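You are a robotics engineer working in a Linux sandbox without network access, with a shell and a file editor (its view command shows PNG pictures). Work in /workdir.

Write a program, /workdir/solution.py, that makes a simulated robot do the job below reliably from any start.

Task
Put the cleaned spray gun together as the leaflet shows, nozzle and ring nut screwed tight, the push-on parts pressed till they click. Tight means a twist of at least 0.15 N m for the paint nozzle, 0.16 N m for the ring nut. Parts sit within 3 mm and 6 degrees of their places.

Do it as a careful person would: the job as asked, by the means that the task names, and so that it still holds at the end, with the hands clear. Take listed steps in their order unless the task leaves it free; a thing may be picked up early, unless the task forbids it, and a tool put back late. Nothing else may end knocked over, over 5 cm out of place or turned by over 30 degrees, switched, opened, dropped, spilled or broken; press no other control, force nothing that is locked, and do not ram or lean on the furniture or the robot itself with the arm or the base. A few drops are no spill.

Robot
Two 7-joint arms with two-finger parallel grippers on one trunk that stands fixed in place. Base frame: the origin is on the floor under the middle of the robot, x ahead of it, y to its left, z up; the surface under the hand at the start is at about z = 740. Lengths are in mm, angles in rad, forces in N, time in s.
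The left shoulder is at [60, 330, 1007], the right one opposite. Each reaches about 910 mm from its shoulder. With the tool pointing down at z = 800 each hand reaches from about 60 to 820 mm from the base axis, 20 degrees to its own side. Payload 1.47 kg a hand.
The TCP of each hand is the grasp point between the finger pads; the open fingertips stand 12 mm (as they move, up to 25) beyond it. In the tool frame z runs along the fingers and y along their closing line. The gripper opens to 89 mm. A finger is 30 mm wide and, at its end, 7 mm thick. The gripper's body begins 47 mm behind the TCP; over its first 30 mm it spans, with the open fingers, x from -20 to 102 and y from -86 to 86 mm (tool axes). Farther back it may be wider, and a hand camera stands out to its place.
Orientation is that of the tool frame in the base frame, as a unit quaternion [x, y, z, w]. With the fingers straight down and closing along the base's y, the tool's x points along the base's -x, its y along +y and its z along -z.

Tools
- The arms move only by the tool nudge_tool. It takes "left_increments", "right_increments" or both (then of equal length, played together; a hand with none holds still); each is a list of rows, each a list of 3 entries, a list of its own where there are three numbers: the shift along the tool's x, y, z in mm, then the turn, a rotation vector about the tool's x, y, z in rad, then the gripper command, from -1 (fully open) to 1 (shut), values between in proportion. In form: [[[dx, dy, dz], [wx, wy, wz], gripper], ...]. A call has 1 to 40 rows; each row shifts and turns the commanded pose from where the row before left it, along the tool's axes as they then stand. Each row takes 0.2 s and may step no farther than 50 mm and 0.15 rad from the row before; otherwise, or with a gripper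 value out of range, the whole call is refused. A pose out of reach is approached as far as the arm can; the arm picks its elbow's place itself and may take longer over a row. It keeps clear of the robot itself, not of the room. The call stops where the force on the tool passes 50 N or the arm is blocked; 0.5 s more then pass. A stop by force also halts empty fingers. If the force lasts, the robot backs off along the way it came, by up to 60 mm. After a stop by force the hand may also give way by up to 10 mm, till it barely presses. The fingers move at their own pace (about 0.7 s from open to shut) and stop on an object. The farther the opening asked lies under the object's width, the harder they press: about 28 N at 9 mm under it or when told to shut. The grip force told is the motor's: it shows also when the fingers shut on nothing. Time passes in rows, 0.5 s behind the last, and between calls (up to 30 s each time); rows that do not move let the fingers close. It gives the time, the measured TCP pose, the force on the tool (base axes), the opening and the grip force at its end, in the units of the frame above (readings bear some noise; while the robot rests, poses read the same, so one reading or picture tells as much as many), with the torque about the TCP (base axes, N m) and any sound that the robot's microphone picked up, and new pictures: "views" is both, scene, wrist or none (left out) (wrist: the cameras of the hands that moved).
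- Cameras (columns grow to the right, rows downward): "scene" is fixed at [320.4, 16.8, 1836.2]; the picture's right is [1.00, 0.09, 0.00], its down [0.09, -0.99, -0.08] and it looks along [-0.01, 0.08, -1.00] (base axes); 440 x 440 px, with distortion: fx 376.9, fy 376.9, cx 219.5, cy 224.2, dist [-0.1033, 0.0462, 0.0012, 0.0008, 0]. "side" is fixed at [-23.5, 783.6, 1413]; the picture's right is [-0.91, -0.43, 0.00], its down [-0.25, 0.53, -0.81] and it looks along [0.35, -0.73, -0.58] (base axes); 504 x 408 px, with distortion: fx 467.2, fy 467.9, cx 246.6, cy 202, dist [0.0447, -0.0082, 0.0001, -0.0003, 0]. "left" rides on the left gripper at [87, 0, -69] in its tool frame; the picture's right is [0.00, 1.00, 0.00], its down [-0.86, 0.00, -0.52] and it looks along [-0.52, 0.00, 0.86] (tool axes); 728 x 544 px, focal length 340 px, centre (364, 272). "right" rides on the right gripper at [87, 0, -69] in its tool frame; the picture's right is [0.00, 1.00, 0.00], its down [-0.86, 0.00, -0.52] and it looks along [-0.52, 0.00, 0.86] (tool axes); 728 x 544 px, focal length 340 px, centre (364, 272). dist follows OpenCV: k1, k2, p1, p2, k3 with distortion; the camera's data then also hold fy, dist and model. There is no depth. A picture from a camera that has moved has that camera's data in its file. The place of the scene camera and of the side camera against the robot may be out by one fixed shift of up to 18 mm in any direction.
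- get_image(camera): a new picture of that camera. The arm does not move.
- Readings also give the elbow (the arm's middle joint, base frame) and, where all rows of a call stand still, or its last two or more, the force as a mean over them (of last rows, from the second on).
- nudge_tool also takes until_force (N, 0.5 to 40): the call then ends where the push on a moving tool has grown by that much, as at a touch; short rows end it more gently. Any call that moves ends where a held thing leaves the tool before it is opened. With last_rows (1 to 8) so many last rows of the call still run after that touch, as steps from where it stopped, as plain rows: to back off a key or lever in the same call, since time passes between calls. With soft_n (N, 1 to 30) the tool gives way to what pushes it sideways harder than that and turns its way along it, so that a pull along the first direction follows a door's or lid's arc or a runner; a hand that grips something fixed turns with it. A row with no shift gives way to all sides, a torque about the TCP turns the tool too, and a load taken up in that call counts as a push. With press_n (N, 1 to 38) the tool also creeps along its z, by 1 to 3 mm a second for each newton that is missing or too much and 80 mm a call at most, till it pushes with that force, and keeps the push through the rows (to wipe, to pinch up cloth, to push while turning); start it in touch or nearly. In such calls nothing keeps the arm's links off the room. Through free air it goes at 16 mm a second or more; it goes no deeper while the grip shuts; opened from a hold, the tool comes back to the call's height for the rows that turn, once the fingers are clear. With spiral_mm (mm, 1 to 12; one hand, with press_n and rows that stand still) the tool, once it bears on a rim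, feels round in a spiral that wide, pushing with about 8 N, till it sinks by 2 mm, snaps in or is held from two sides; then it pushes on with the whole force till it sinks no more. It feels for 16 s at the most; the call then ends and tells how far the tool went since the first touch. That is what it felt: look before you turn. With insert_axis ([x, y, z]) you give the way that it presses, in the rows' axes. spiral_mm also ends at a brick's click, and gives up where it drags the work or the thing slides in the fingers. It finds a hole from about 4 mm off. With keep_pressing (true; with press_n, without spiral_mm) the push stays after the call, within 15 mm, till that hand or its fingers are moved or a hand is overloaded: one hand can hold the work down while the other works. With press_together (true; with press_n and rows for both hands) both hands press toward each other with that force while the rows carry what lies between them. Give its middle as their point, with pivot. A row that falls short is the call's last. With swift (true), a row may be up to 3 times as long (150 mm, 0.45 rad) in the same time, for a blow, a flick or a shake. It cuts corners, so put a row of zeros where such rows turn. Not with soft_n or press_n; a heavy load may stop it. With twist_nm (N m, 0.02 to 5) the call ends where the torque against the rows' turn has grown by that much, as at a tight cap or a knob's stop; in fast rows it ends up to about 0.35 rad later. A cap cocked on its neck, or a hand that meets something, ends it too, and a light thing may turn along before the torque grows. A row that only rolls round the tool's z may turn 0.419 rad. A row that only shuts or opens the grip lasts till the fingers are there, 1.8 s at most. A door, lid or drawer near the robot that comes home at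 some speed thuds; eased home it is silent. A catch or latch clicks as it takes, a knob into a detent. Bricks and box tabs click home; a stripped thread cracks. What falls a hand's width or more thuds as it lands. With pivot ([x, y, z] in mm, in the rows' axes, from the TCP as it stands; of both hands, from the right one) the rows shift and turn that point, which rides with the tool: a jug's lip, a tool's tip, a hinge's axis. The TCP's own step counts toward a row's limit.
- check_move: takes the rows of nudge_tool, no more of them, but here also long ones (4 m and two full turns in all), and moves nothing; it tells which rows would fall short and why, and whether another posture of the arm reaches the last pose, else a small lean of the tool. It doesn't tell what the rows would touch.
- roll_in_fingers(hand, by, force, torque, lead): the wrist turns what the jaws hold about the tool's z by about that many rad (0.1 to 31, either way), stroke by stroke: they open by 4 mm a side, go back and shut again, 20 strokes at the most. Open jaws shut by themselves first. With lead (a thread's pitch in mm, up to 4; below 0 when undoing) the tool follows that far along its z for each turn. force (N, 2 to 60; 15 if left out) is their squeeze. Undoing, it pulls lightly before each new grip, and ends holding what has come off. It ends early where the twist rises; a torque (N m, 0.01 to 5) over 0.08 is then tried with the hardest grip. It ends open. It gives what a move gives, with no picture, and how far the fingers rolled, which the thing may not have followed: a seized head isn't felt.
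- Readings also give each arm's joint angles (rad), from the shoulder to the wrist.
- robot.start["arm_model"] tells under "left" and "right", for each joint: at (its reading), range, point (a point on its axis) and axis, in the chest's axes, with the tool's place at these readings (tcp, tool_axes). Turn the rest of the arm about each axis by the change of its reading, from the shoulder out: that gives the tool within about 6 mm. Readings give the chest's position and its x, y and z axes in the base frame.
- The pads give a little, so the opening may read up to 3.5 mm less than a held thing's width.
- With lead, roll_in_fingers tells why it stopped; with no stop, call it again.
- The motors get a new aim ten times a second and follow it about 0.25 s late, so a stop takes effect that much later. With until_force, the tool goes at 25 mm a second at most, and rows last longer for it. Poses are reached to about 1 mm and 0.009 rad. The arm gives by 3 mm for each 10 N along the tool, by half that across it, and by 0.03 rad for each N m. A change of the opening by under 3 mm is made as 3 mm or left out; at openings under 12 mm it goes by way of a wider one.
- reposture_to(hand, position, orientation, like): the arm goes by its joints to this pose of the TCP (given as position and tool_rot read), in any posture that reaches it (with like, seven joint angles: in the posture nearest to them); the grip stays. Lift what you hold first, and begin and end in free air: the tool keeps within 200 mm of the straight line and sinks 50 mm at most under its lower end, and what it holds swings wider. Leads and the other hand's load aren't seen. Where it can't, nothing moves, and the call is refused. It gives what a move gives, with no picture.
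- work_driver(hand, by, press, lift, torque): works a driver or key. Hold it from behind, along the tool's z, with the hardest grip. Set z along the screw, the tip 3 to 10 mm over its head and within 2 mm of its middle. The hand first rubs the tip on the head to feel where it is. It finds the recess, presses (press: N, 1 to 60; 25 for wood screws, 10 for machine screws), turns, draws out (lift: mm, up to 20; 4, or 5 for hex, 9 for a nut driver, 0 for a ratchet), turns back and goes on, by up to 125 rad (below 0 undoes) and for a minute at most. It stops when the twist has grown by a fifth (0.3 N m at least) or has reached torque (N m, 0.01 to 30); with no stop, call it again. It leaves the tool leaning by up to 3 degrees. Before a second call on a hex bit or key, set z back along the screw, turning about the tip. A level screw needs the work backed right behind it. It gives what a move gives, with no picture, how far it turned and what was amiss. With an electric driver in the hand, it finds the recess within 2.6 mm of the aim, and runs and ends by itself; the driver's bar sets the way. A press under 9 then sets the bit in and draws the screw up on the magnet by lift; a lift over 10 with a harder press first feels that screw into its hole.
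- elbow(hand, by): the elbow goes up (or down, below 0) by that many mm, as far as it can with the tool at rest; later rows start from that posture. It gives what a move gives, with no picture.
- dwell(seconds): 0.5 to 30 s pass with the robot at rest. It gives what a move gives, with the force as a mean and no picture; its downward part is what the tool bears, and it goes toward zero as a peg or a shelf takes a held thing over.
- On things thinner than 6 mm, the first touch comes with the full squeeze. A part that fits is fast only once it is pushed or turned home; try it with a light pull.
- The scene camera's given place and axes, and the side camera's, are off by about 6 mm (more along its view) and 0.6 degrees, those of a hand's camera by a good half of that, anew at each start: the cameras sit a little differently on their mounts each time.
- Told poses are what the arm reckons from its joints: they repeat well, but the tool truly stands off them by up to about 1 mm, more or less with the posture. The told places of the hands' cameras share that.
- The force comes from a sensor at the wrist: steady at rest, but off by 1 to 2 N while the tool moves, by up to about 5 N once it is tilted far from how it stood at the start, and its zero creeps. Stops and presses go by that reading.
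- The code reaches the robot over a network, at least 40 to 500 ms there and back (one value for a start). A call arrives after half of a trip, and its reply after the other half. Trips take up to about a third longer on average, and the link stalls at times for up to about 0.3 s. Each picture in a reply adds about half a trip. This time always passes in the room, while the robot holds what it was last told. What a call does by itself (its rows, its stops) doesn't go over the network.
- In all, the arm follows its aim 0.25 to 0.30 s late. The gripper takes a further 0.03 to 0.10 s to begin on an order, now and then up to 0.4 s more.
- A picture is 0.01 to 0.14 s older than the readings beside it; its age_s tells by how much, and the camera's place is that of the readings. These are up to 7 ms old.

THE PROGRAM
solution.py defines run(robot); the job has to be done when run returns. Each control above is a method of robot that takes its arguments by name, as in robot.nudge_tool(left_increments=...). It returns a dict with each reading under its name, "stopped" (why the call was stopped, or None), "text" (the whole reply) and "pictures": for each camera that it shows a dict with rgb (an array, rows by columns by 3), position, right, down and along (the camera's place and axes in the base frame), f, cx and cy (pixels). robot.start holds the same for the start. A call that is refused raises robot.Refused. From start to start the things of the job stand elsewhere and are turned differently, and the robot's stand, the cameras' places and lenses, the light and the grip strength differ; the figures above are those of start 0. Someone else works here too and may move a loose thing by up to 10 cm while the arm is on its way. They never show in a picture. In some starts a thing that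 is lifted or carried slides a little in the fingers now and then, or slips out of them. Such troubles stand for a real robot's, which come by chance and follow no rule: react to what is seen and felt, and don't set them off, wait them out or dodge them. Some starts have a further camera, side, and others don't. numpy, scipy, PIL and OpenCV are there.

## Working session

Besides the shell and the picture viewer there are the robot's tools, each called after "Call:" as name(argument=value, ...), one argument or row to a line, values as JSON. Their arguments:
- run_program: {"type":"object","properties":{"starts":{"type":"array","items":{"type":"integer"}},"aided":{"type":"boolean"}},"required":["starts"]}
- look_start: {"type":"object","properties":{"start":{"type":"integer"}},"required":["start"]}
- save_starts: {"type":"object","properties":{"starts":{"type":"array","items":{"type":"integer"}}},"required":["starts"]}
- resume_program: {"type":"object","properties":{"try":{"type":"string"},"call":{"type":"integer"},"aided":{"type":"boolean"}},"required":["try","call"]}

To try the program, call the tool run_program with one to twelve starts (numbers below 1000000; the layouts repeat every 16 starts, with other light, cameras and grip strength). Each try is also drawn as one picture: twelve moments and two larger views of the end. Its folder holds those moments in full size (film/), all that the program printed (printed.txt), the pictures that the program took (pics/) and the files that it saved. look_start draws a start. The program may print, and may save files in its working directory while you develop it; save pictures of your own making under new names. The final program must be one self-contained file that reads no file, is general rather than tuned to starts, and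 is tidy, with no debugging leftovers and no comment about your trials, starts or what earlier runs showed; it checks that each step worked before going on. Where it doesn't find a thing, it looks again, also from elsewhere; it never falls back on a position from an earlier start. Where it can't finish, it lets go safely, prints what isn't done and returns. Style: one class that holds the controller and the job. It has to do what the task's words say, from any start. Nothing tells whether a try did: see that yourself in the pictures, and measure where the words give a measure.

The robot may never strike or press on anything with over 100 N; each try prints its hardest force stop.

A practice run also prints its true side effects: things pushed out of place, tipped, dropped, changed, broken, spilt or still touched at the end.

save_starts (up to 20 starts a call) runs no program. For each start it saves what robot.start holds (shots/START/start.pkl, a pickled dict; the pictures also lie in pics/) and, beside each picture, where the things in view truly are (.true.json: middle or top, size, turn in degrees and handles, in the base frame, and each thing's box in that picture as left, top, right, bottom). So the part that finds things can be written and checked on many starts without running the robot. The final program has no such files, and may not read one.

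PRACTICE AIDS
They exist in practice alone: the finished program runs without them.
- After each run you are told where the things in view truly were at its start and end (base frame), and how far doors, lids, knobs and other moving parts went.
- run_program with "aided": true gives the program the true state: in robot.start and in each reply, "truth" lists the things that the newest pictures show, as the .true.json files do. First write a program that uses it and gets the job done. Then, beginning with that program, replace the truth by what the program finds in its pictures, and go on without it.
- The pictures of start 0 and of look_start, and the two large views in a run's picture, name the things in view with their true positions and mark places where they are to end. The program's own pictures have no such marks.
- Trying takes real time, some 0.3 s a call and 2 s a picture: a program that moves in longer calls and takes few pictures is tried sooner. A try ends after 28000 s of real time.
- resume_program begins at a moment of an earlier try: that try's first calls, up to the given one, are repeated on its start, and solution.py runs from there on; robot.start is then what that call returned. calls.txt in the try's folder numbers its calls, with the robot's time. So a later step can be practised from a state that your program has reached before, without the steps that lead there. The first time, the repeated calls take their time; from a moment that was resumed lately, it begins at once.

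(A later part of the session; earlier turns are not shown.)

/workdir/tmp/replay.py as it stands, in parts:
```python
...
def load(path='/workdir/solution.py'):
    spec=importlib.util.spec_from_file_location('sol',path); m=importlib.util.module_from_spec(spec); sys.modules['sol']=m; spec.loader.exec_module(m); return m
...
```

```bash
cd /workdir && cat src/i_handling.py
```

```text
    # ------------------------------------------------------------ taking and holding

    def approach(self, hand, name, tool, width):
        """Come up to a grasp, looking at the part on the way; gives the grasp as the part really lies."""
        pose = planned = self.loose[name]
        views = [self.overlook(hand, middle_of(name, pose))]
        self.watch(views[0], pose[:3, 3])
        self.grip(hand, width)
        for back in (HOVER, 25):
            if back == HOVER:
                self.go(hand, self.route(hand, backed(tool, back)))
            else:
                self.go(hand, [backed(tool, back)], until_force=8)
            views.append(self.look(hand))
            self.watch(views[-1], pose[:3, 3])
            cover = self.cover(name)
            starts = pose, sweep(PARTS[name].shape, pose, views, 7.5, cover)[0]
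            found = [self.locate(name, start, views) for start in starts]
            if name not in ENDS_ALIKE and name not in DARK_BAND:
                other_way, score = self.locate(name, reversed_pose(name, found[1][0]), views)
                found.append((other_way, score - 0.02))
            self.loose[name] = max(found, key=lambda item: item[1] + overlap(name, item[0], views, cover) / 2)[0]
            tool, pose = onto(pose, self.loose[name]) @ tool, self.loose[name]
            if norm(pose[:3, 3] - planned[:3, 3]) > 5 or angle_between(pose[:3, 2], planned[:3, 2]) > 0.15:
                raise Setback("it doesn't lie as planned")
        return tool

    def pick(self, name):
        """Take a loose part, if need be in a hold that only serves to lay it down another way."""
        stuck = self.lies_free(name) and self.times_missed(name, self.loose[name]) == 2
        plan = None if stuck else self.plan_pick(name)
        if plan:
            self.take(name, *plan)
        else:
            self.make_way(name)

    def make_way(self, name):
        """Set aside what hems a part in, or drag the one or the other into the open."""
        neighbours = self.neighbours(name)
        for other in neighbours:
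            plan = self.plan_pick(other, aside=True)
            if plan:
                return self.take(other, *plan)
        for part in [name] * self.lies_free(name) + neighbours:
            plan = self.plan_drag(part)
            if plan:
                return self.drag_out(part, *plan)
        self.miss(name, self.loose[name])
        raise Setback("there is no way to take it")

    def take(self, name, hand, tool, held, direct):
        """Grip a loose part as planned, and lift it."""
        part, pose, free = PARTS[name], self.loose[name], self.lies_free(name)
        self.loose[name] = tool @ held
        by_ends = abs(held[1, 2]) > 0.7
        width = (length_of(name) if by_ends else part.width) + 10
        lift = self.lift(name, tool, self.loose[name], packed(self.obstacles(name) + self.floor()))[1]
        if self.over_its_seat(name, self.loose[name]):
            self.take_over(hand)
            self.grip(hand, width)
            self.go(hand, self.route(hand, backed(tool, HOVER)) + [backed(tool, 20)])
        else:
            tool = self.approach(hand, name, tool, width)
        if name == GASKET and free and by_ends:    # it sags on its rim
            tool = backed(tool, -1.2 * (1 + self.times_missed(name, pose)))
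        if not self.move(hand, [tool], 4, until_force=3):
            if norm((self.tool(hand) - tool)[:3, 3]) > 2.5:
                self.miss(name, self.loose[name])
                raise Setback("the fingers met something")
            self.move(hand, [shifted(self.aim[hand], 0.5 * UP)])
        if name == GASKET and not by_ends:    # lying flat, it holds only if its whole wall is gripped
            self.touch_down(hand, 0.4)
        self.close_on(hand, name, held)
        self.tries = 3 * direct
        gripped = self.aim[hand]
        if not self.move(hand, [shifted(gripped, by) for by in lift], 3 if name == SEAL else 12, until_force=20):
            self.check_grip()
            if self.reading["stopped"]:
                self.move(hand, [gripped], 3, until_force=3)
                self.let_go(hand)
                self.miss(name, pose)
            raise Setback("it can't be lifted")
        self.held_in(self.look(hand))

    def touch_down(self, hand, spare):
        """Lower the fingertips till they meet the bench, and lift them again by a little."""
        self.move(hand, [shifted(self.aim[hand], -7 * UP)], 0.6, until_force=2)
        self.look(hand)
        self.move(hand, [shifted(self.aim[hand], spare * UP)])

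    def drag_out(self, name, hand, tool, by):
        """Draw a part that can't be gripped where it lies into the open, with the fingertips on top of it."""
        tool = shifted(tool, (self.approach(hand, name, tool, 0) - tool)[:3, 3])
        pose = self.loose[name]
        self.miss(name, pose)
        depth = np.ptp(apply(pose, skin(name))[:, 2])
        if not self.move(hand, [shifted(tool, 4 * UP), shifted(tool, -depth * UP)], 1.5, until_force=2):
            self.shift(hand, -2 * UP)
            print('   pressing', self.force(hand), self.aim[hand][2, 3] - tool[2, 3], by)
            self.move(hand, [shifted(self.aim[hand], by)], 3, until_force=15)
            self.strayed[name] = shifted(pose, by)
        self.move(hand, [backed(self.aim[hand], 6), backed(self.aim[hand], RETREAT)], 5)

    def close_on(self, hand, name, held):
        """Grip a part and see how it sits, while the floor still vouches for its height."""
        part, by_ends = PARTS[name], abs(held[1, 2]) > 0.7
        across = length_of(name) if by_ends else part.width
        for _ in range(2):
            if self.grip(hand, part.width - (4.5 if name == SEAL else 3)) < across + 6:
                break
            self.grip(hand, across + 10)    # the fingers have caught what the part lies in
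            self.move(hand, [shifted(self.aim[hand], 1.5 * UP)])
        if name != SEAL:
            self.grip(hand, 0)
        view = self.look(hand)
        expected = inv(view["tool"]) @ self.loose[name]
        grip, axis = np.mean(part.zone) * UP, expected[:3, 2]
        middle = apply(expected, grip) * (1, 0, 1) + apply(held, grip) * (0, 1, 0)
        squared = axis * ((0, 1, 0) if by_ends else (1, name == SEAL, 1))
        expected = frame(middle, swing(axis, squared)) @ frame(turn=turn_of(expected)) @ frame(-grip)
        cover = self.cover(name)
        pose = fit(part.shape, view["tool"] @ expected, [view], (1, 0.5, 0.05, 0.005, 0.005, 0.02), cover,
                   axes=view["tool"][:3, :3])
        pose = inv(view["tool"]) @ pose
        self.hold = Hold(name, pose, *self.in_fingers(name, pose, view, cover))
        del self.loose[name]
        self.check_grip()

    def check_grip(self):
        """Give the held part up if it has left the fingers."""
        if self.width(self.hand) < 2.5 or self.reading[self.hand + "_grasp_force"] < 2:
            hold, self.hold = self.hold, None
            self.miss(hold.name, self.tool(self.hand) @ hold.pose)
            raise Setback("it isn't in the fingers")

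    def in_fingers(self, name, guess, view, cover=()):
        """A held part's pose in the tool frame as one view gives it, and the view's support for that."""
        shape, axes = PARTS[name].shape, view["tool"][:3, :3]
        leeway = 2, 0.5, 2, 0.1 if name == SEAL else 0.01, 0.15, 0.1 if name == CAP else 0.02
        starts = view["tool"] @ guess, slide(shape, view["tool"] @ guess, view, 10, axes[:, 0], cover)[0]
        fits = [fit(shape, start, [view], leeway, cover, (5, 4, 3, 2, 1.5, 1.5), axes, starts[0]) for start in starts]
        return max(((inv(view["tool"]) @ pose, support(shape, pose, [view], cover)[0]) for pose in fits),
                   key=lambda item: item[1])

    def held_in(self, view):
        """Where the held part is; follows it if the view shows that it has slid in the fingers."""
        self.check_grip()
        hold = self.hold
        name, part, cover = hold.name, PARTS[hold.name], self.cover(hold.name)
        stayed = support(part.shape, view["tool"] @ hold.seen, [view], cover)[0]
        seen, score = self.in_fingers(name, hold.seen, view, cover)

        def between_jaws(pose):
            return abs(middle_of(name, pose)[1] - middle_of(name, hold.seen)[1]) < 2

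        if score < min(0.3, 0.7 * hold.score) and name != GASKET:
            grip = apply(hold.seen, np.mean(part.zone) * UP)
            guesses = [frame(grip + (x, 0, z), (0, turn, 0)) @ frame(-grip) @ hold.seen
                       for x in (-8, 0, 8) for z in (-8, 0, 8) for turn in radians(np.arange(-30, 31, 15))]
            slid = [slide(part.shape, view["tool"] @ guess, view, 14, view["tool"][:3, 0], cover) for guess in guesses]
            slid = [inv(view["tool"]) @ pose for pose, _ in sorted(slid, key=lambda item: -item[1])]
            fits = [self.in_fingers(name, pose, view, cover) for pose in islice(filter(between_jaws, slid), 4)]
            best = max(fits, key=lambda item: item[1], default=(seen, score))
            seen, score = best if best[1] > max(score + 0.12, 0.38) else (seen, score)
        print('   track stayed %.2f score %.2f' % (stayed, score))
        if score > max(stayed + 0.06, hold.score / 2) and between_jaws(seen):
            self.hold = Hold(name, seen @ inv(hold.seen) @ hold.pose, seen, hold.score)
        return view["tool"] @ self.hold.pose

    def let_go(self, hand):
        """Open the fingers and draw back."""
        name, pose = self.hold.name, self.tool(hand) @ self.hold.pose
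        self.grip(hand, max(PARTS[name].width, self.width(hand)) + (7 if name == GASKET else 9))
        self.hold, self.strayed[name] = None, pose
        self.move(hand, [backed(self.aim[hand], RETREAT)], 15)

    def lay_down(self, hand):
        """Set the held part down on a free spot."""
        name = self.hold.name
        if name == SEAL and self.over_its_seat(name, self.tool(hand) @ self.hold.pose):    # it is round the stem
            rise = max(55 - self.height(hand, self.gun @ PARTS[name].seat), 0)
            self.go(hand, [shifted(self.aim[hand], rise * UP)], until_force=10)
        spot = self.free_spot(hand, name)
        ways = (tool for _, tool in islice(self.layings(hand, name, self.hold.pose, spot), 12)
                if self.reachable(hand, self.route(hand, tool)))
        as_it_is = frame(turn=turn_of(self.aim[hand]))
        lowest = min(apply(as_it_is @ self.hold.pose, skin(name))[:, 2].min(), -30)
        tool = next(ways, shifted(as_it_is, spot - lowest * UP))
        self.travel(hand, shifted(tool, 25 * UP))
        pose = self.held_in(self.look(hand))
        gap = min(apply(pose, skin(name))[:, 2].min() - spot[2], 60)
        self.move(hand, [shifted(self.aim[hand], -(gap + 15) * UP)], 1.5, until_force=3)
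        self.let_go(hand)
        self.laid_down = True

    # ------------------------------------------------------------ putting on

    def seat_in(self, view, name, load):
        """The seat of a part as a view shows the gun."""
        shape, cover = list(GUN), placed(GUN_REST, self.gun) + load
        for other, pose in self.fitted.items():
            if other == TUBE:
                shape += placed(PARTS[other].shape, PARTS[other].seat)
            else:
                cover += placed(PARTS[other].shape, pose)
        gun = fit(shape, self.gun, [view], (1, 1, 0.2, 0.002, 0.002, 0.002), cover, (4, 3, 2, 1.5))
        return gun @ PARTS[name].seat

    def bring(self, hand):
        """Carry the held part to its seat's axis."""
        name, part = self.hold.name, PARTS[self.hold.name]
        axis = (self.gun @ part.seat)[:3, 2]
        for _, tool in islice(self.seatings(hand, name, self.hold.pose), 12):
            goal = shifted(tool, (part.lead + 16 - part.short) * axis)
            if self.reachable(hand, self.route(hand, goal) + [tool, backed(tool, RETREAT + 15)]):
                return self.travel(hand, goal)
        self.lay_down(hand)
        raise Setback("it can't be put on as it is held")

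    def line_up(self, hand):
        """Set the held part square to its seat and just clear of the gun; gives the seat."""
        name, part, planned = self.hold.name, PARTS[self.hold.name], self.hold.pose
        for _ in range(5):
            view = self.look(hand)
            pose = self.held_in(view)
            if angle_between(planned[:3, 2], self.hold.pose[:3, 2]) > 0.2 and name != SEAL:
                raise Setback("it has turned in the fingers")
            seat = self.seat_in(view, name, placed(part.shape, pose))
            if name == "valve stem":    # it goes in wherever the spring has come to stand
                top = apply(self.fitted[SPRING], length_of(SPRING) * UP)
                seat = shifted(seat, (top - self.gun[:3, 3]) * (1, 1, 0))
            goal = seat @ frame((0, 0, part.lead + 4))
            if name == GASKET:    # it is hung on a little high, so that the finger clears the flange
                goal = shifted(goal, max(PINCH[2, 3] + 0.5 - self.hold.pose[2, 3], 0.5) * -view["tool"][:3, 2])
            correction = onto(pose, goal)
            if name == CAP:
                yaw = wrap(turn_of(inv(goal) @ correction @ pose)[2], np.pi)
                correction = goal @ frame(turn=-yaw * UP) @ inv(goal) @ correction
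            self.go(hand, [correction @ self.aim[hand]])
            if norm(goal[:3, 3] - pose[:3, 3]) < 1.0:
                break
        return seat

    def height(self, hand, seat):
        """How far the held part is over its seat."""
        return (inv(seat) @ self.tool(hand) @ self.hold.pose)[2, 3]

    def insert(self, hand, seat):
        """Lead the held part in till it bears, feeling for the way where it lands on a rim; tells whether it is in."""
        name, part, axis = self.hold.name, PARTS[self.hold.name], seat[:3, 2]
        goal = shifted(self.aim[hand], (part.short - 2 - self.height(hand, seat)) * axis)
        self.move(hand, [goal], 1.0, until_force=3 if name == SEAL else 7)
        self.held_in(self.look(hand))
        if self.height(hand, seat) > part.guided:
            self.call("nudge_tool", **{hand + "_increments": self.rows(hand, [np.eye(4)] * 3)}, press_n=10,
                      spiral_mm=4, insert_axis=(-axis @ self.aim[hand][:3, :3]).tolist())
            pose = self.held_in(self.look(hand))
            if name == TUBE:
                self.move(hand, [onto(pose, frame(pose[:3, 3], turn_of(seat))) @ self.aim[hand]], 2)
        print('   inserted to %.1f of' % self.height(hand, seat), part.guided, self.force(hand))
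        x, y, height = (inv(seat) @ self.tool(hand) @ self.hold.pose)[:3, 3]
        return height <= part.guided and np.hypot(x, y) < 5.5

    def push(self, hand, way, force):
        """Push along a direction, step by step, till a click or the force is reached, and ease off."""
        start, at, unloaded = self.aim[hand], self.tool(hand)[:3, 3], self.force(hand)
        gone = 0.0
        for _ in range(25):
            pushing = (unloaded - self.force(hand)) @ way
            if self.clicked or pushing > force or gone > 9 or not self.shift(hand, 1.3 * way):
                break
            gone = (self.tool(hand)[:3, 3] - at) @ way
        print('   pushed %.1f' % gone, self.force(hand), self.clicked)
        self.move(hand, [shifted(start, (gone - 0.5) * way)], 5)

    def put_on(self, hand):
        """Put the held part on the gun and see that it sits there, or lay it down if this hold won't do."""
        name = self.hold.name
        if not self.tries:
            return self.lay_down(hand)
        self.tries -= 1
        if name != SEAL:
            self.bring(hand)
        seat = self.line_up(hand)
        went_on = self.insert(hand, seat)
        if went_on and name in (TUBE, STRAINER):
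            self.push(hand, -seat[:3, 2], 26)
            went_on = self.clicked or self.tries < 2
        if not went_on and not self.clicked:
            back = PARTS[name].lead + 12 - self.height(hand, seat)
            self.move(hand, [shifted(self.aim[hand], back * seat[:3, 2])], 5)
            raise Setback("it doesn't go on")
        self.let_go(hand)
        self.check_seat(hand, name, leeway_of(name))

    def on_seat(self, name, views):
        """The pose on or askew over its seat in which the views show a part best, their support, and the seat."""
        part, cover, coloured = PARTS[name], self.cover(name), TINTS[name] is not GREY and name not in DARK_BAND
        seats = [self.seat_in(view, name, placed(part.shape, self.gun @ part.seat)) for view in views]
        seat = seats[0]    # the other views are made to agree with the first on where the gun is
        views = [dict(view, pose=seat @ inv(own) @ view["pose"]) for view, own in zip(views, seats)]
        play = 1.5 if name in SLACK else 0.4
        starts = [seat @ frame(height * UP) for height in np.arange(0, max(part.guided, leeway_of(name)) + 6, 3.0)]
        starts += [horns_found(seat, views)] if name == CAP else []
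        starts += [sweep(part.shape, seat, views, 2.5, cover)[0]] if name in SLACK else []
        poses = [fit(part.shape, start, views, (play, play, 3, 0.04, 0.04, 0.1), cover, axes=seat[:3, :3])
                 for start in starts]
        for pose in askew(name, seat, views) if coloured and len(views) > 1 else []:
            for _ in range(2):
                pose = fit(part.shape, pose, views, (1.5, 1.5, 2, 0.1, 0.1, 0.1), cover)
            poses.append(pose)
        due = {SPRING: 0.45, STRAINER: 0.1}.get(name, 0.6)
        scores = [support(part.shape, pose, views, cover)[0] - 0.003 * (inv(seat) @ pose)[2, 3]
                  - 0.8 * max(due - colour_share(name, pose, views, cover), 0) for pose in poses]
        return poses[np.argmax(scores)], max(scores), seat

    def check_seat(self, hand, name, leeway):
        """See that a part is on its seat, or no more than the leeway over it; in doubt, look from two more sides."""
        views = [self.look(hand)]
        while True:
            pose, score, seat = self.on_seat(name, views)
            miss = inv(seat) @ pose
            print('  seat', name, 'score %.2f height %.1f tilt %.1f' % (score, middle_of(name, miss)[2] - length_of(name) / 2, np.degrees(angle_between(miss[:3, 2], UP))), miss[:2, 3], 'yaw', np.degrees(turn_of(miss)[2]).round(1))
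            sits = is_seated(name, miss, leeway)
            if len(views) > 1 or sits and score > 0.42 and name != SEAL:
                break
            views += self.views_round(hand, middle_of(name, seat))
        self.fitted.pop(name, None)
        self.strayed.pop(name, None)
        if score > 0.3 and sits:
            self.fitted[name] = pose
            return
        (self.loose if score > 0.36 else self.strayed)[name] = pose
        raise Setback("it doesn't sit in its place")

    def views_round(self, hand, point):
        """Two slanting views of a point on the gun, from either side."""
        views = []
        for azimuth in self.bearing(hand, pointing_down(point, 0)) + radians([-65, 65]):
            tool = pointing_down(point, azimuth) @ frame((0, 0, -70))
            self.travel(hand, raised(tool, self.gun[2, 3] + 215))
            self.grip(hand, OPEN)
            views.append(self.look(hand))
        return views

    # ------------------------------------------------------------ the seal
    # A grip squashes it flat unless something stands in its hole, and then it keeps its shape.

    def pick_seal(self):
        """Take the seal on from where it is: from its peg to the bench, from there to the stem, then to its seat."""
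        pose = self.loose[SEAL]
        if self.over_its_seat(SEAL, pose):
            return self.pick(SEAL)
        middle, axis = middle_of(SEAL, pose), pose[:3, 2] * np.copysign(1, pose[2, 2])
        floor = middle - distances(packed(self.floor()), middle[None], 30)[0] * UP
        if axis[2] > 0.98 and middle[2] - floor[2] > 1 and self.lies_free(SEAL):
            cost, hand, tool = self.from_above(HANDS, SEAL, floor, 41)
            if cost < 50:
                return self.thread_seal(hand, tool)
        slope = axis if axis[2] < 0.98 else self.gun[:3, 0]
        for turns in ((0, 180), range(0, 360, 15)):
            azimuths = np.arctan2(slope[1], slope[0]) + radians(turns)
            cost, hand, tool = self.from_above(HANDS, SEAL, middle - 3.5 * UP, 39, azimuths)
            if cost < 50:
                return self.free_seal(hand, tool)
        self.make_way(SEAL)

    def free_seal(self, hand, tool):
        """Move the seal to a level place near by, in a grip too light to squash it."""
        middle = middle_of(SEAL, self.loose[SEAL])
        self.approach(hand, SEAL, tool, 39)
        tool = shifted(tool, middle_of(SEAL, self.loose[SEAL]) - middle)
        solids, floor = packed(self.obstacles(SEAL) + placed(HOLDERS + SCREWS, self.gun)), packed(self.floor())
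        options = []
        for step in np.vstack([42 * circle(18), 65 * circle(18)]):
            around = (middle + step) * (1, 1, 0) + 22 * circle(18) + (self.gun[2, 3] + 40) * UP
            heights = 40 - distances(floor, around, 45)
            goal = shifted(tool, step + (self.gun[2, 3] + heights.max() + 5 - middle[2]) * UP)
            room = clearance(solids, [goal, shifted(tool, step / 2 + 12 * UP)], 41)
            options.append((min(crowding(room), 50) + 5 * np.ptp(heights) + norm(step) / 15, len(options), goal))
        goal = min(options)[2]
        self.move(hand, [tool], 4, until_force=3)
        asked = 31.0
        for _ in range(8):
            self.grip(hand, asked)
            force = self.reading[hand + "_grasp_force"]
            if 0.25 < force < 1.5:
                break
            asked += 0.25 if force > 1 else -0.3
            self.grip(hand, 37)
        lifted = shifted(self.aim[hand], 6 * UP)
        if self.move(hand, [lifted], 2):
            self.move(hand, [raised(goal, lifted[2, 3]), goal], 12)
        self.strayed[SEAL] = shifted(self.loose.pop(SEAL), self.tool(hand)[:3, 3] - tool[:3, 3])
        self.grip(hand, 39)
        self.move(hand, [backed(self.aim[hand], RETREAT)], 15)

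    def thread_seal(self, hand, tool):
        """Take the seal off the bench in a firm grip, and let it go round the tip of the stem."""
        middle = middle_of(SEAL, self.loose[SEAL])
        self.approach(hand, SEAL, tool, 41)
        tool = shifted(tool, middle_of(SEAL, self.loose[SEAL]) - middle)
        self.move(hand, [shifted(tool, 4 * UP)], 4, until_force=3)
        self.touch_down(hand, fingertip(SQUASHED) - fingertip(41) + 0.2)
        self.grip(hand, SQUASHED - 2.5)
        held = frame((0, 0, fingertip(SQUASHED)), (np.pi, 0, 0))
        self.hold, self.tries = Hold(SEAL, held, held, 0.0), 0
        del self.loose[SEAL]
        self.move(hand, [shifted(self.aim[hand], 10 * UP)], 2)
        self.check_grip()
        tip = apply(self.fitted["valve stem"], length_of("valve stem") * UP)
        tool = self.from_above([hand], SEAL, tip - 2.5 * UP, SQUASHED)[2]
        self.travel(hand, shifted(tool, 15 * UP))
        self.check_grip()
        self.move(hand, [tool], 3)
        self.let_go(hand)

    # ------------------------------------------------------------ making fast

    def over_seat(self, hand, name, height, width):
        """A tool pose whose fingers end at a height on the part's axis; beside a level axis they hang down."""
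        seat = self.gun @ PARTS[name].seat
        point, axis = apply(seat, height * UP), seat[:3, 2]
        if axis[2] < 0.5:
            return pointing_down(point + 15 * axis + (fingertip(width) - 7) * UP, np.arctan2(axis[1], axis[0]))
        return self.from_above([hand], name, point, width)[2]

    def press(self, hand, name, force):
        """Press a part home with the fingers."""
        axis, width = (self.gun @ PARTS[name].seat)[:3, 2], PUSH_ON[name]
        tool = self.over_seat(hand, name, length_of(name) + leeway_of(name) + 3, width)
        self.grip(hand, width)
        self.travel(hand, tool)
        self.look(hand)
        self.move(hand, [tool, shifted(tool, -(leeway_of(name) + 5) * axis)], 1.0, until_force=2.5)
        self.push(hand, -axis, force)
        self.move(hand, [shifted(self.aim[hand], 6 * axis)], 5)
        self.move(hand, [backed(self.aim[hand], RETREAT)], 15)
        self.grip(hand, max(width, PARTS[name].width + 9))

    def screw(self, hand, name):
        """Turn a threaded part down till it is tight."""
        part, pitch = PARTS[name], PITCH[name]
        height = (inv(self.gun @ part.seat) @ self.fitted[name])[2, 3]
        tool = self.over_seat(hand, name, height + max(part.ledge[0], 1.5), part.width + 14)
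        tool = shifted(tool, (fingertip(part.width) - fingertip(part.width + 14)) * UP)
        self.grip(hand, part.width + 14)
        self.travel(hand, backed(tool, RETREAT))
        seat = self.seat_in(self.look(hand), name, [])
        self.go(hand, [shifted(tool, seat[:3, 3] - (self.gun @ part.seat)[:3, 3])])
        tight = False
        for _ in range(3):
            reply = self.call("roll_in_fingers", hand=hand, by=14, force=15, torque=TIGHT, lead=pitch)
            tight = "rose to the torque" in str(reply["stopped"])
            if reply["stopped"]:
                break
        self.look(hand)
        self.opening[hand] = part.width + 14
        self.move(hand, [backed(self.aim[hand], RETREAT)], 15)
        if not tight:
            raise Setback("it doesn't get tight")

    def take_gasket_off(self, hand):
        """Draw the gasket to the spigot's end by its rim and take it by its faces, to go on the other way round."""
        seat, width = self.gun @ PARTS[GASKET].seat, 2 * radius_of(GASKET)
        axis, tool = seat[:3, 2], self.over_seat(hand, GASKET, 1.3, width)
        self.grip(hand, width + 10)
        self.travel(hand, backed(tool, RETREAT))
        for _ in range(4):
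            short = 9.3 - (inv(seat) @ self.on_seat(GASKET, [self.look(hand)])[0])[2, 3]
            print('   gasket short', short)
            if short < 1.2:
                break
            self.move(hand, [tool], 4, until_force=3)
            self.grip(hand, width - 3)
            self.move(hand, [shifted(self.aim[hand], short * axis)], 1.5, until_force=20)
            self.grip(hand, width + 10)
            self.move(hand, [backed(self.aim[hand], RETREAT), backed(tool, RETREAT)], 15)
        self.move(hand, [backed(self.aim[hand], 10)])
        tool = pointing_down(apply(seat, 14.2 * UP) + (PINCH[2, 3] - 0.9) * UP, np.arctan2(axis[0], -axis[1]))
        self.loose[GASKET] = tool @ PINCH
        self.grip(hand, 12)
        self.go(hand, [backed(tool, 25)])
        shift = self.seat_in(self.look(hand), GASKET, [])[:3, 3] - seat[:3, 3]
        self.go(hand, [shifted(backed(tool, 12), shift)])
        self.move(hand, [shifted(tool, shift)], 1.5, until_force=3)
        self.close_on(hand, GASKET, PINCH)
        self.tries = 3
        self.go(hand, [shifted(self.aim[hand], 12 * axis)])

    def make_fast(self, hand, name):
        """Click or screw a part home, as its kind asks; one that won't click is taken off again."""
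        if name == SEAL:
            self.press(hand, name, 6)
        elif name in PUSH_ON:
            for _ in range(2):
                if not self.clicked:
                    self.press(hand, name, 32)
            if not self.clicked:
                self.check_seat(hand, name, leeway_of(name))
                self.loose[name] = self.fitted.pop(name)
                if name == GASKET:
                    self.take_gasket_off(hand)
                raise Setback("it doesn't click")
        elif name in PITCH:
            self.screw(hand, name)
        else:
            return
        self.check_seat(hand, name, 3.0 if name == SEAL else 2.0)
```

```bash
cd /workdir && cat src/j_job.py src/e_controller.py src/d_grasps.py
```

```text
    # ------------------------------------------------------------ the job

    def set_up(self):
        """Find the gun, learn how both cameras sit, and look the bench over."""
        self.take_over("left")
        self.grip("left", OPEN)
        for position in ((420, 100), (420, -50), (420, 300), (520, 100)):
            self.reposture("left", (*position, 1060), LOOKING)
            view = self.look("left")
            self.gun, score = self.find_gun(view)
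            if score > 0.3:
                break
        else:
            raise Setback("the gun isn't in sight")
        for hand in HANDS:
            self.take_over(hand)
            self.go(hand, [pointing_down(self.gun[:3, 3] + 320 * UP, 0)])
            gun = self.calibrate(hand)
            if hand == "left":
                self.gun = gun
                self.find_leaflet(dict(view, pose=view["told"] @ self.correction[hand]))
            else:
                self.offset[hand] = self.gun[:3, 3] - gun[:3, 3]
        self.strayed = dict.fromkeys(PARTS)
        self.search()

    def find(self, name):
        """Make sure of a part's whereabouts; one that was last seen over its seat may have dropped onto it."""
        last = self.strayed.get(name)
        if last is not None and self.over_its_seat(name, last):
            self.travel(self.hand, backed(self.over_seat(self.hand, name, length_of(name), OPEN), RETREAT + 10))
            self.grip(self.hand, OPEN)
            with suppress(Setback):
                self.check_seat(self.hand, name, leeway_of(name))
        self.search()
        if name in self.strayed:
            pose = self.search_gun(name)
            if pose is None:
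                self.vain_searches += 1
                raise Setback("it isn't to be found")
            self.loose[name] = pose
            del self.strayed[name]

    def regroup(self):
        """After a setback: see whether the hand still has its part, and lift it clear."""
        hand, hold = self.hand, self.hold
        view = self.look(hand)
        try:
            if hold and hold.name == SEAL:
                self.check_grip()
            elif hold:
                self.held_in(view)
        except Setback:
            self.grip(hand, max(self.width(hand), PARTS[hold.name].width) + 9)
        if not self.hold and self.aim[hand][2, 3] < HIGH:
            self.move(hand, [backed(self.aim[hand], 30)], 15)

    def mount(self, name):
        """Get one part onto the gun and fast, each time taking the step that its state asks for."""
        self.doubted, self.misses, self.failed, self.vain_searches = [], [], [], 0
        self.laid_down = self.clicked = False
        setback = "it takes too many steps"
        for _ in range(STEPS):
            try:
                if name in self.fitted:
                    return self.make_fast(self.hand, name)
                if self.hold:
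                    self.put_on(self.hand)
                elif name in self.strayed or set(self.strayed) - self.sought:
                    self.find(name)
                elif name == SEAL:
                    self.pick_seal()
                else:
                    self.pick(name)
            except (Setback, ValueError) as error:
                setback = error
                print(f"Setback with the {name}: {error}.")
                print('SETBACK', name, error)
                self.regroup()
                if self.vain_searches == 3:
                    break
        raise Setback(f"{name}: {setback}")

    def stand_clear(self):
        """Set down what is still held and take both hands away."""
        if self.hold:
            try:
                self.lay_down(self.hand)
            except Setback:
                self.regroup()
        if self.hold:
            tool = self.aim[self.hand]
            self.move(self.hand, [shifted(tool, (TABLE_HEIGHT - tool[2, 3]) * UP)], 3, until_force=3)
            self.let_go(self.hand)
        for hand in (self.hand, HANDS[self.hand == "left"]):
            self.park(hand)

    def assemble(self):
        """Do the whole job, or as much of it as can be done, and say how far it got."""
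        try:
            self.set_up()
            for name in PARTS:
                self.mount(name)
                self.done.append(name)
            print("The spray gun is put together.")
        except Setback as error:
            print(f"Stopped ({error}). Not done: {', '.join(name for name in PARTS if name not in self.done)}.")
        self.stand_clear()


class Hold(NamedTuple):
    """A part in the fingers; poses are in the tool frame."""
    name: str
    pose: np.ndarray
    seen: np.ndarray    # as a picture alone gives it, less surely along the line of sight
    score: float        # how well that picture agreed


class Setback(Exception):
    """A step didn't work out."""


class Assembler:
    """Drives both arms and puts the spray gun together."""

    def __init__(self, robot):
        self.robot = robot
        self.reading = dict(robot.start)
        self.arm_model = robot.start["arm_model"]
        self.bias = {hand: np.zeros(3) for hand in HANDS}
        self.aim = {hand: self.tool(hand) for hand in HANDS}
        self.opening = {hand: OPEN for hand in HANDS}
        self.camera = {hand: MOUNT for hand in HANDS}
        self.correction = {hand: np.eye(4) for hand in HANDS}
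        self.offset = {hand: np.zeros(3) for hand in HANDS}
        self.grey = {hand: np.float32([128, 128, 128]) for hand in HANDS}
        self.parked = set()
        self.hand = "left"      # the hand at work
        self.hold = None
        self.tries = 0          # how often the part may yet be offered to the gun in this hold
        self.clicked = self.laid_down = False
        self.gun = None
        self.leaflet = []
        self.loose = {}         # poses of the parts on the bench
        self.strayed = {}       # where the missing ones were last known
        self.sought = set()     # those of them that the last search didn't find
        self.doubted = []       # the parts that have seemed moved of late
        self.misses = []        # and the places at which the fingers have missed them
        self.failed = []        # hands and their poses that haven't worked for this part
        self.vain_searches = 0
        self.fitted = {}        # poses of the parts on the gun
        self.done = []

    # ------------------------------------------------------------ readings

    def call(self, name, **arguments):
        """Call a control of the robot, keep its readings and listen for a click."""
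        try:
            reply = getattr(self.robot, name)(**arguments)
        except self.robot.Refused as refusal:
            raise Setback(f"{name} was refused: {refusal}") from refusal
        self.reading.update(reply)
        self.clicked |= any(sound in str(reply.get("heard")) for sound in ("snap", "click"))
        return reply

    def tool(self, hand):
        turn = Rotation.from_quat(self.reading[hand + "_tool_rot"]).as_rotvec()
        return frame(self.reading[hand + "_position"] + self.bias[hand], turn)

    def width(self, hand):
        return self.reading[hand + "_grip_width"]

    def force(self, hand):
        return np.array(self.reading[hand + "_contact_force"])

    def look(self, hand):
        """A view from the hand's camera, whose pose also gives the best reading of the tool's."""
        picture = self.call("get_image", camera=hand)["pictures"][hand]
        view = make_view(picture, self.offset[hand], self.camera[hand], self.correction[hand], self.width(hand))
        view["tints"] = tints(view, self.grey[hand])
        self.aim[hand] = view["tool"]
        self.bias[hand] = view["tool"][:3, 3] - self.reading[hand + "_position"]
        return view

    # ------------------------------------------------------------ motion

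    def wrist(self, hand, tool):
        """Where the wrist is, from the shoulder."""
        return apply(tool, (0, 0, -247)) - self.arm_model[hand]["point"][0] - self.reading["chest position"]

    def stretch(self, hand, tool):
        """How far from the shoulder the forearm, which ends beside the tool's axis, must reach at and over a pose."""
        wrists = [self.wrist(hand, pose) @ tool[:3, :3] for pose in (tool, raised(tool, HIGH))]
        return max(np.hypot(np.hypot(x, y) - 76, z) for x, y, z in wrists)

    def bearing(self, hand, tool):
        x, y, _ = self.wrist(hand, tool)
        return np.arctan2(y, x)

    def grip_command(self, hand):
        return float(np.clip(1 - 2 * self.opening[hand] / OPEN, -1, 1))

    def path(self, hand, waypoints, step, turn_step):
        """Poses through the waypoints, turning the way round that keeps the wrist off its stop."""
        wrist = np.sign(self.arm_model[hand]["axis"][6][2]) * self.reading[hand + "_joint angles"][6]
        poses = [self.aim[hand]]
        for goal in waypoints:
            start = poses[-1]
            (lean0, azimuth0), (lean1, azimuth1) = lean_and_azimuth(start), lean_and_azimuth(goal)
            swept = wrap(self.bearing(hand, goal) - self.bearing(hand, start))
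            turn = wrap(azimuth1 - azimuth0)
            if abs(turn) > 0.3:
                turn = wrap(wrist + turn - swept) - wrist + swept
            wrist += turn - swept
            shift = goal[:3, 3] - start[:3, 3]
            count = int(np.ceil(max(norm(shift) / step, (abs(turn) + norm(lean1 - lean0)) / turn_step, 0.5)))
            poses += [frame(start[:3, 3] + t * shift, lean0 + t * (lean1 - lean0))
                      @ pointing_down((0, 0, 0), azimuth0 + t * turn) for t in np.arange(1, count + 1) / count]
            if count > 2 and goal is not waypoints[-1]:
                poses.append(goal)
        return poses

    def rows(self, hand, poses):
        changes = [inv(a) @ b for a, b in zip(poses, poses[1:])]
        return [[change[:3, 3].tolist(), turn_of(change).tolist(), self.grip_command(hand)] for change in changes]

    def reachable(self, hand, waypoints):
        rows = self.rows(hand, self.path(hand, waypoints, 150.0, 0.5))
        try:
            return "every row is in reach" in self.robot.check_move(**{hand + "_increments": rows})["text"]
        except self.robot.Refused:
            return False

    def move(self, hand, waypoints, step=45.0, **options):
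        """Go through the waypoints; tells whether the hand got to the last."""
        self.parked.discard(hand)
        for _ in range(3):
            rows = self.rows(hand, self.path(hand, waypoints, step, 0.14))
            for first in range(0, len(rows), 40):
                reply = self.call("nudge_tool", **{hand + "_increments": rows[first:first + 40]}, **options)
                if reply["stopped"]:
                    break
            if self.hold or "left the tool" not in str(reply["stopped"]):
                break
            self.aim[hand] = self.tool(hand)
        goal, tool = waypoints[-1], self.tool(hand)
        miss = inv(goal) @ tool
        arrived = not reply["stopped"] and norm(miss[:3, 3]) < 6 and norm(turn_of(miss)) < 0.04
        self.aim[hand] = goal if arrived else tool
        return arrived

    def shift(self, hand, by):
        """One step of the commanded pose, which the hand needn't follow; tells whether it ran to its end."""
        poses = self.aim[hand], shifted(self.aim[hand], by)
        stopped = self.call("nudge_tool", **{hand + "_increments": self.rows(hand, poses)})["stopped"]
        self.aim[hand] = self.tool(hand) if stopped else poses[1]
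        return not stopped or not self.hold and "left the tool" in stopped

    def grip(self, hand, width):
        self.opening[hand] = width
        self.call("nudge_tool", **{hand + "_increments": self.rows(hand, [np.eye(4)] * 2)})
        return self.width(hand)

    def reposture(self, hand, position, lean=0.0):
        """Go to a pose high over the table; by the joints if there is a way, for a raised elbow and a free wrist."""
        goal = pointing_down(position, 0.0, lean)
        sense = np.sign(self.arm_model[hand]["axis"][0][2])
        like = [sense * self.bearing(hand, goal), -0.7, 0.0, 2.4, 0.0, 1.2, 0.0]
        for _ in range(2):
            with suppress(Setback):
                self.call("reposture_to", hand=hand, position=list(map(float, position)), like=like,
                          orientation=Rotation.from_matrix(goal[:3, :3]).as_quat().tolist())
                break
            self.move(hand, [goal])
        self.aim[hand] = self.tool(hand)
        self.parked.discard(hand)

    def park(self, hand):
        if hand not in self.parked:
            self.move(hand, [raised(self.aim[hand], 1070)])
            self.reposture(hand, (380, 420 if hand == "left" else -400, 1090))
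            self.parked.add(hand)


# ---------------------------------------------------------------- ways for a part to lie and to be held

@lru_cache(None)
def attitudes(name):
    """Poses about its middle in which a part may lie: on either end, propped up, or on its side."""
    ends = [0] if name in ENDS_ALIKE else [0, np.pi]
    turns = [frame(turn=tilt) @ frame(turn=(end, 0, 0)) for end in ends
             for tilt in ((0, 0, 0), (0.3, 0, 0), (-0.3, 0, 0), (0, 0.3, 0), (0, -0.3, 0))]
    if radius_of(name) > length_of(name):
        turns += [frame(turn=tilt * way) for tilt in (0.7, 1.1) for way in circle(12)]
    step = 7.5 if name == TUBE else 15
    dips = {"paint nozzle": (0, 0.45), "valve stem": (-0.15, 0.2)}.get(name, (0,))
    turns += [frame(turn=yaw * UP) @ frame(turn=(np.pi / 2 + dip, 0, 0))
              for yaw in radians(np.arange(0, 180 * len(ends), step)) for dip in dips]
    return [turn @ frame(-length_of(name) / 2 * UP) for turn in turns]


@lru_cache(None)
def leanings(name):
    """Poses about its middle in which a part may lean on something: with its axis any way."""
    step = 8 if name == TUBE else 15
    tilts = radians(np.arange(step, 91 if name in ENDS_ALIKE else 180, step))
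    return [frame(turn=tilt * way) @ frame(-length_of(name) / 2 * UP)
            for tilt in tilts for way in circle(int(360 / step * np.sin(tilt)) + 2)]


@lru_cache(None)
def holds(name, slant):
    """Poses of a part in the tool frame, its axis slanted towards the camera, firmest first.

    Gives the poses, their firmness (1 is full), and whether each serves to set the part down and to put it on.
    """
    if name == GASKET:    # by its faces, with the camera to either side, or slantwise by its wall
        by_faces = slant in (0, 180)
        pose = (frame(turn=radians(slant) * UP) @ PINCH if by_faces
                else frame((-15, 0, fingertip(8)), (0, -radians(slant), 0)) @ inv(WALL))
        return pose[None], np.ones(1), np.array([[True, by_faces]])
    part = PARTS[name]
    sin, cos = np.sin(radians(slant)), np.cos(radians(slant))
    middle = np.mean(part.zone)
    along = np.linspace(*part.zone, 25) - middle
    length = part.zone[1] - part.zone[0]
    across, depth = [grid.reshape(-1, 1) for grid in np.meshgrid(np.arange(-18.0, 19), np.arange(-12, 16.1, 0.5))]
    inside = np.clip(np.minimum(15 - abs(across + along * sin), depth + along * cos - 0.5), 0, 3) / 3
    firmness = np.minimum(inside.mean(1) * length / min(length, 9), 1)
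    offside = abs(((across + along * sin) * inside).sum(1)) / np.maximum(inside.sum(1), 1e-9)
    merit = firmness + 0.1 * inside.mean(1) - 0.002 * offside - 0.0005 * depth[:, 0]
    x, z = np.array([(x, 0) for x in range(-15, 16)] + [(x, z) for x in (-15, 15) for z in range(1, 60)]).T
    heights, sideways = middle + (x - across) * sin + (z - depth) * cos, (x - across) * cos - (z - depth) * sin
    over = ((heights >= part.ledge[0]) | (abs(sideways) > part.ledge[1])).all(1)
    serves = np.stack([(heights > 1.2).all(1) | (abs(slant) > 60 or name == SEAL), over], 1)
    order = [i for i in np.argsort(-merit) if firmness[i] > 0.2]
    poses = np.tile(frame(turn=(0, -radians(slant), 0)) @ frame((0, 0, middle), (np.pi, 0, 0)), (len(order), 1, 1))
    poses[:, 0, 3] += across[order, 0]
    poses[:, 2, 3] += fingertip(part.width) - depth[order, 0]
    return poses, firmness[order], serves[order]


def firmest_hold(name, pose, slant, floor, direct):
    """Which of the holds is the firmest that keeps the fingers off the floor and, if direct, off the gun."""
    part = PARTS[name]
    poses, _, serves = holds(name, slant)
    allowed = np.flatnonzero(serves[:, int(direct)])
    tips = np.vstack([fingertip_edges(part.width), fingertip_edges(part.width + 10)])
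    tools = pose @ inv(poses[allowed])
    while len(allowed):
        gaps = distances(floor, apply(tools[0], tips), 2)
        if gaps.min() > 1.2:
            return allowed[0]
        still = distances(floor, apply(tools[0], tips[gaps.argmin()]) + tools[:, :3, 3] - tools[0, :3, 3], 2) > 1.2
        still[0] = False
        allowed, tools = allowed[still], tools[still]
    return None


def spun(pose, step=15):
    """The pose turned about its own axis in steps, beginning with its y level."""
    level = np.cross(UP, pose[:3, 2]) if abs(pose[2, 2]) < 0.995 else np.array([0.0, 1.0, 0.0])
    first = np.arctan2(-level @ pose[:3, 0], level @ pose[:3, 1])
    return [pose @ frame(turn=(0, 0, first + spin)) for spin in radians(np.arange(0, 360, step))]


def lean_of(tool):
    return np.degrees(angle_between(tool[:3, 2], -UP))


def overreach(hand, points):
    """How far points lie on the other hand's side."""
    return points[..., 1] * (-1 if hand == "left" else 1)


def crowding(room):
    """The cost of passing this near to things."""
    return max(8 - room, 0) ** 2 / 6 if room > 1 else np.inf


def cheapest(options, true_cost):
    """Yield (cost, option) in order of true cost, which is worked out late and is never under the guessed one."""
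    queue = [(guess, index, False, option) for index, (guess, option) in enumerate(options)]
    heapq.heapify(queue)
    while queue:
        cost, index, known, option = heapq.heappop(queue)
        if known:
            yield cost, option
            continue
        extra, option = true_cost(option)
        if extra < np.inf:
            heapq.heappush(queue, (cost + extra, index, True, option))
```

```bash
cd /workdir && cat > tmp/mont168.py <<'E'
from PIL import Image, ImageDraw
import json,glob,sys
names=sys.argv[2:]
ims=[]
for n in names:
    f=glob.glob(f'runs/{sys.argv[1]}/pics/{n}_*.png')[0]
    im=Image.open(f).convert('RGB').resize((485,362))
    j=json.load(open(f[:-3]+'json'))
    ImageDraw.Draw(im).text((5,5),n+' '+str([round(v) for v in j['position']]),fill=(255,255,0))
    ims.append(im)
W=3
m=Image.new('RGB',(485*W,362*((len(ims)+W-1)//W)))
for i,im in enumerate(ims): m.paste(im,(485*(i%W),362*(i//W)))
m.save('tmp/m168.png')
E
python3 tmp/mont168.py 096_start168 322 324 336 338 340 343 346 349 352; awk '$1>=312 && $1<=362' runs/096_start168/calls.txt | tr '\n' ';'; cat runs/096_start168/pics/336_left.json | head -40
```

```text
312 470.2 s nudge_tool;313 472.2 s nudge_tool;314 472.3 s get_image;315 473.1 s nudge_tool;316 474.3 s nudge_tool;317 475.9 s nudge_tool;318 476.0 s check_move;319 479.2 s nudge_tool;320 479.2 s get_image;321 480.3 s nudge_tool;322 481.3 s nudge_tool;323 481.4 s check_move;324 483.4 s nudge_tool;325 484.5 s nudge_tool;326 484.6 s get_image;327 487.1 s nudge_tool;328 487.9 s nudge_tool;329 487.9 s get_image;330 492.6 s nudge_tool;331 493.4 s nudge_tool;332 493.4 s get_image;333 499.6 s nudge_tool;334 499.7 s get_image;335 501.9 s nudge_tool;336 501.9 s get_image;337 504.1 s nudge_tool;338 504.1 s get_image;339 510.3 s nudge_tool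;340 510.4 s get_image;341 513.1 s nudge_tool;342 513.2 s get_image;343 516.1 s nudge_tool;344 516.1 s get_image;345 518.9 s nudge_tool;346 518.9 s get_image;347 521.9 s nudge_tool;348 521.9 s get_image;349 524.6 s nudge_tool;350 524.6 s get_image;351 526.0 s nudge_tool;352 528.1 s reposture_to;353 530.9 s nudge_tool;354 532.0 s nudge_tool;355 532.1 s get_image;356 534.8 s nudge_tool;357 534.9 s get_image;358 537.8 s nudge_tool;359 537.9 s get_image;360 540.6 s nudge_tool;361 540.6 s get_image;362 545.5 s nudge_tool;{"position": [341.7, 319.6, 1059.9], "right": [-0.0006, -1.0, 0.0014], "down": [-0.9202, 0.0011, 0.3916], "along": [-0.3915, -0.0011, -0.9202], "f": 340.5, "cx": 364.0, "cy": 272.0, "age_s": 0.017}
```

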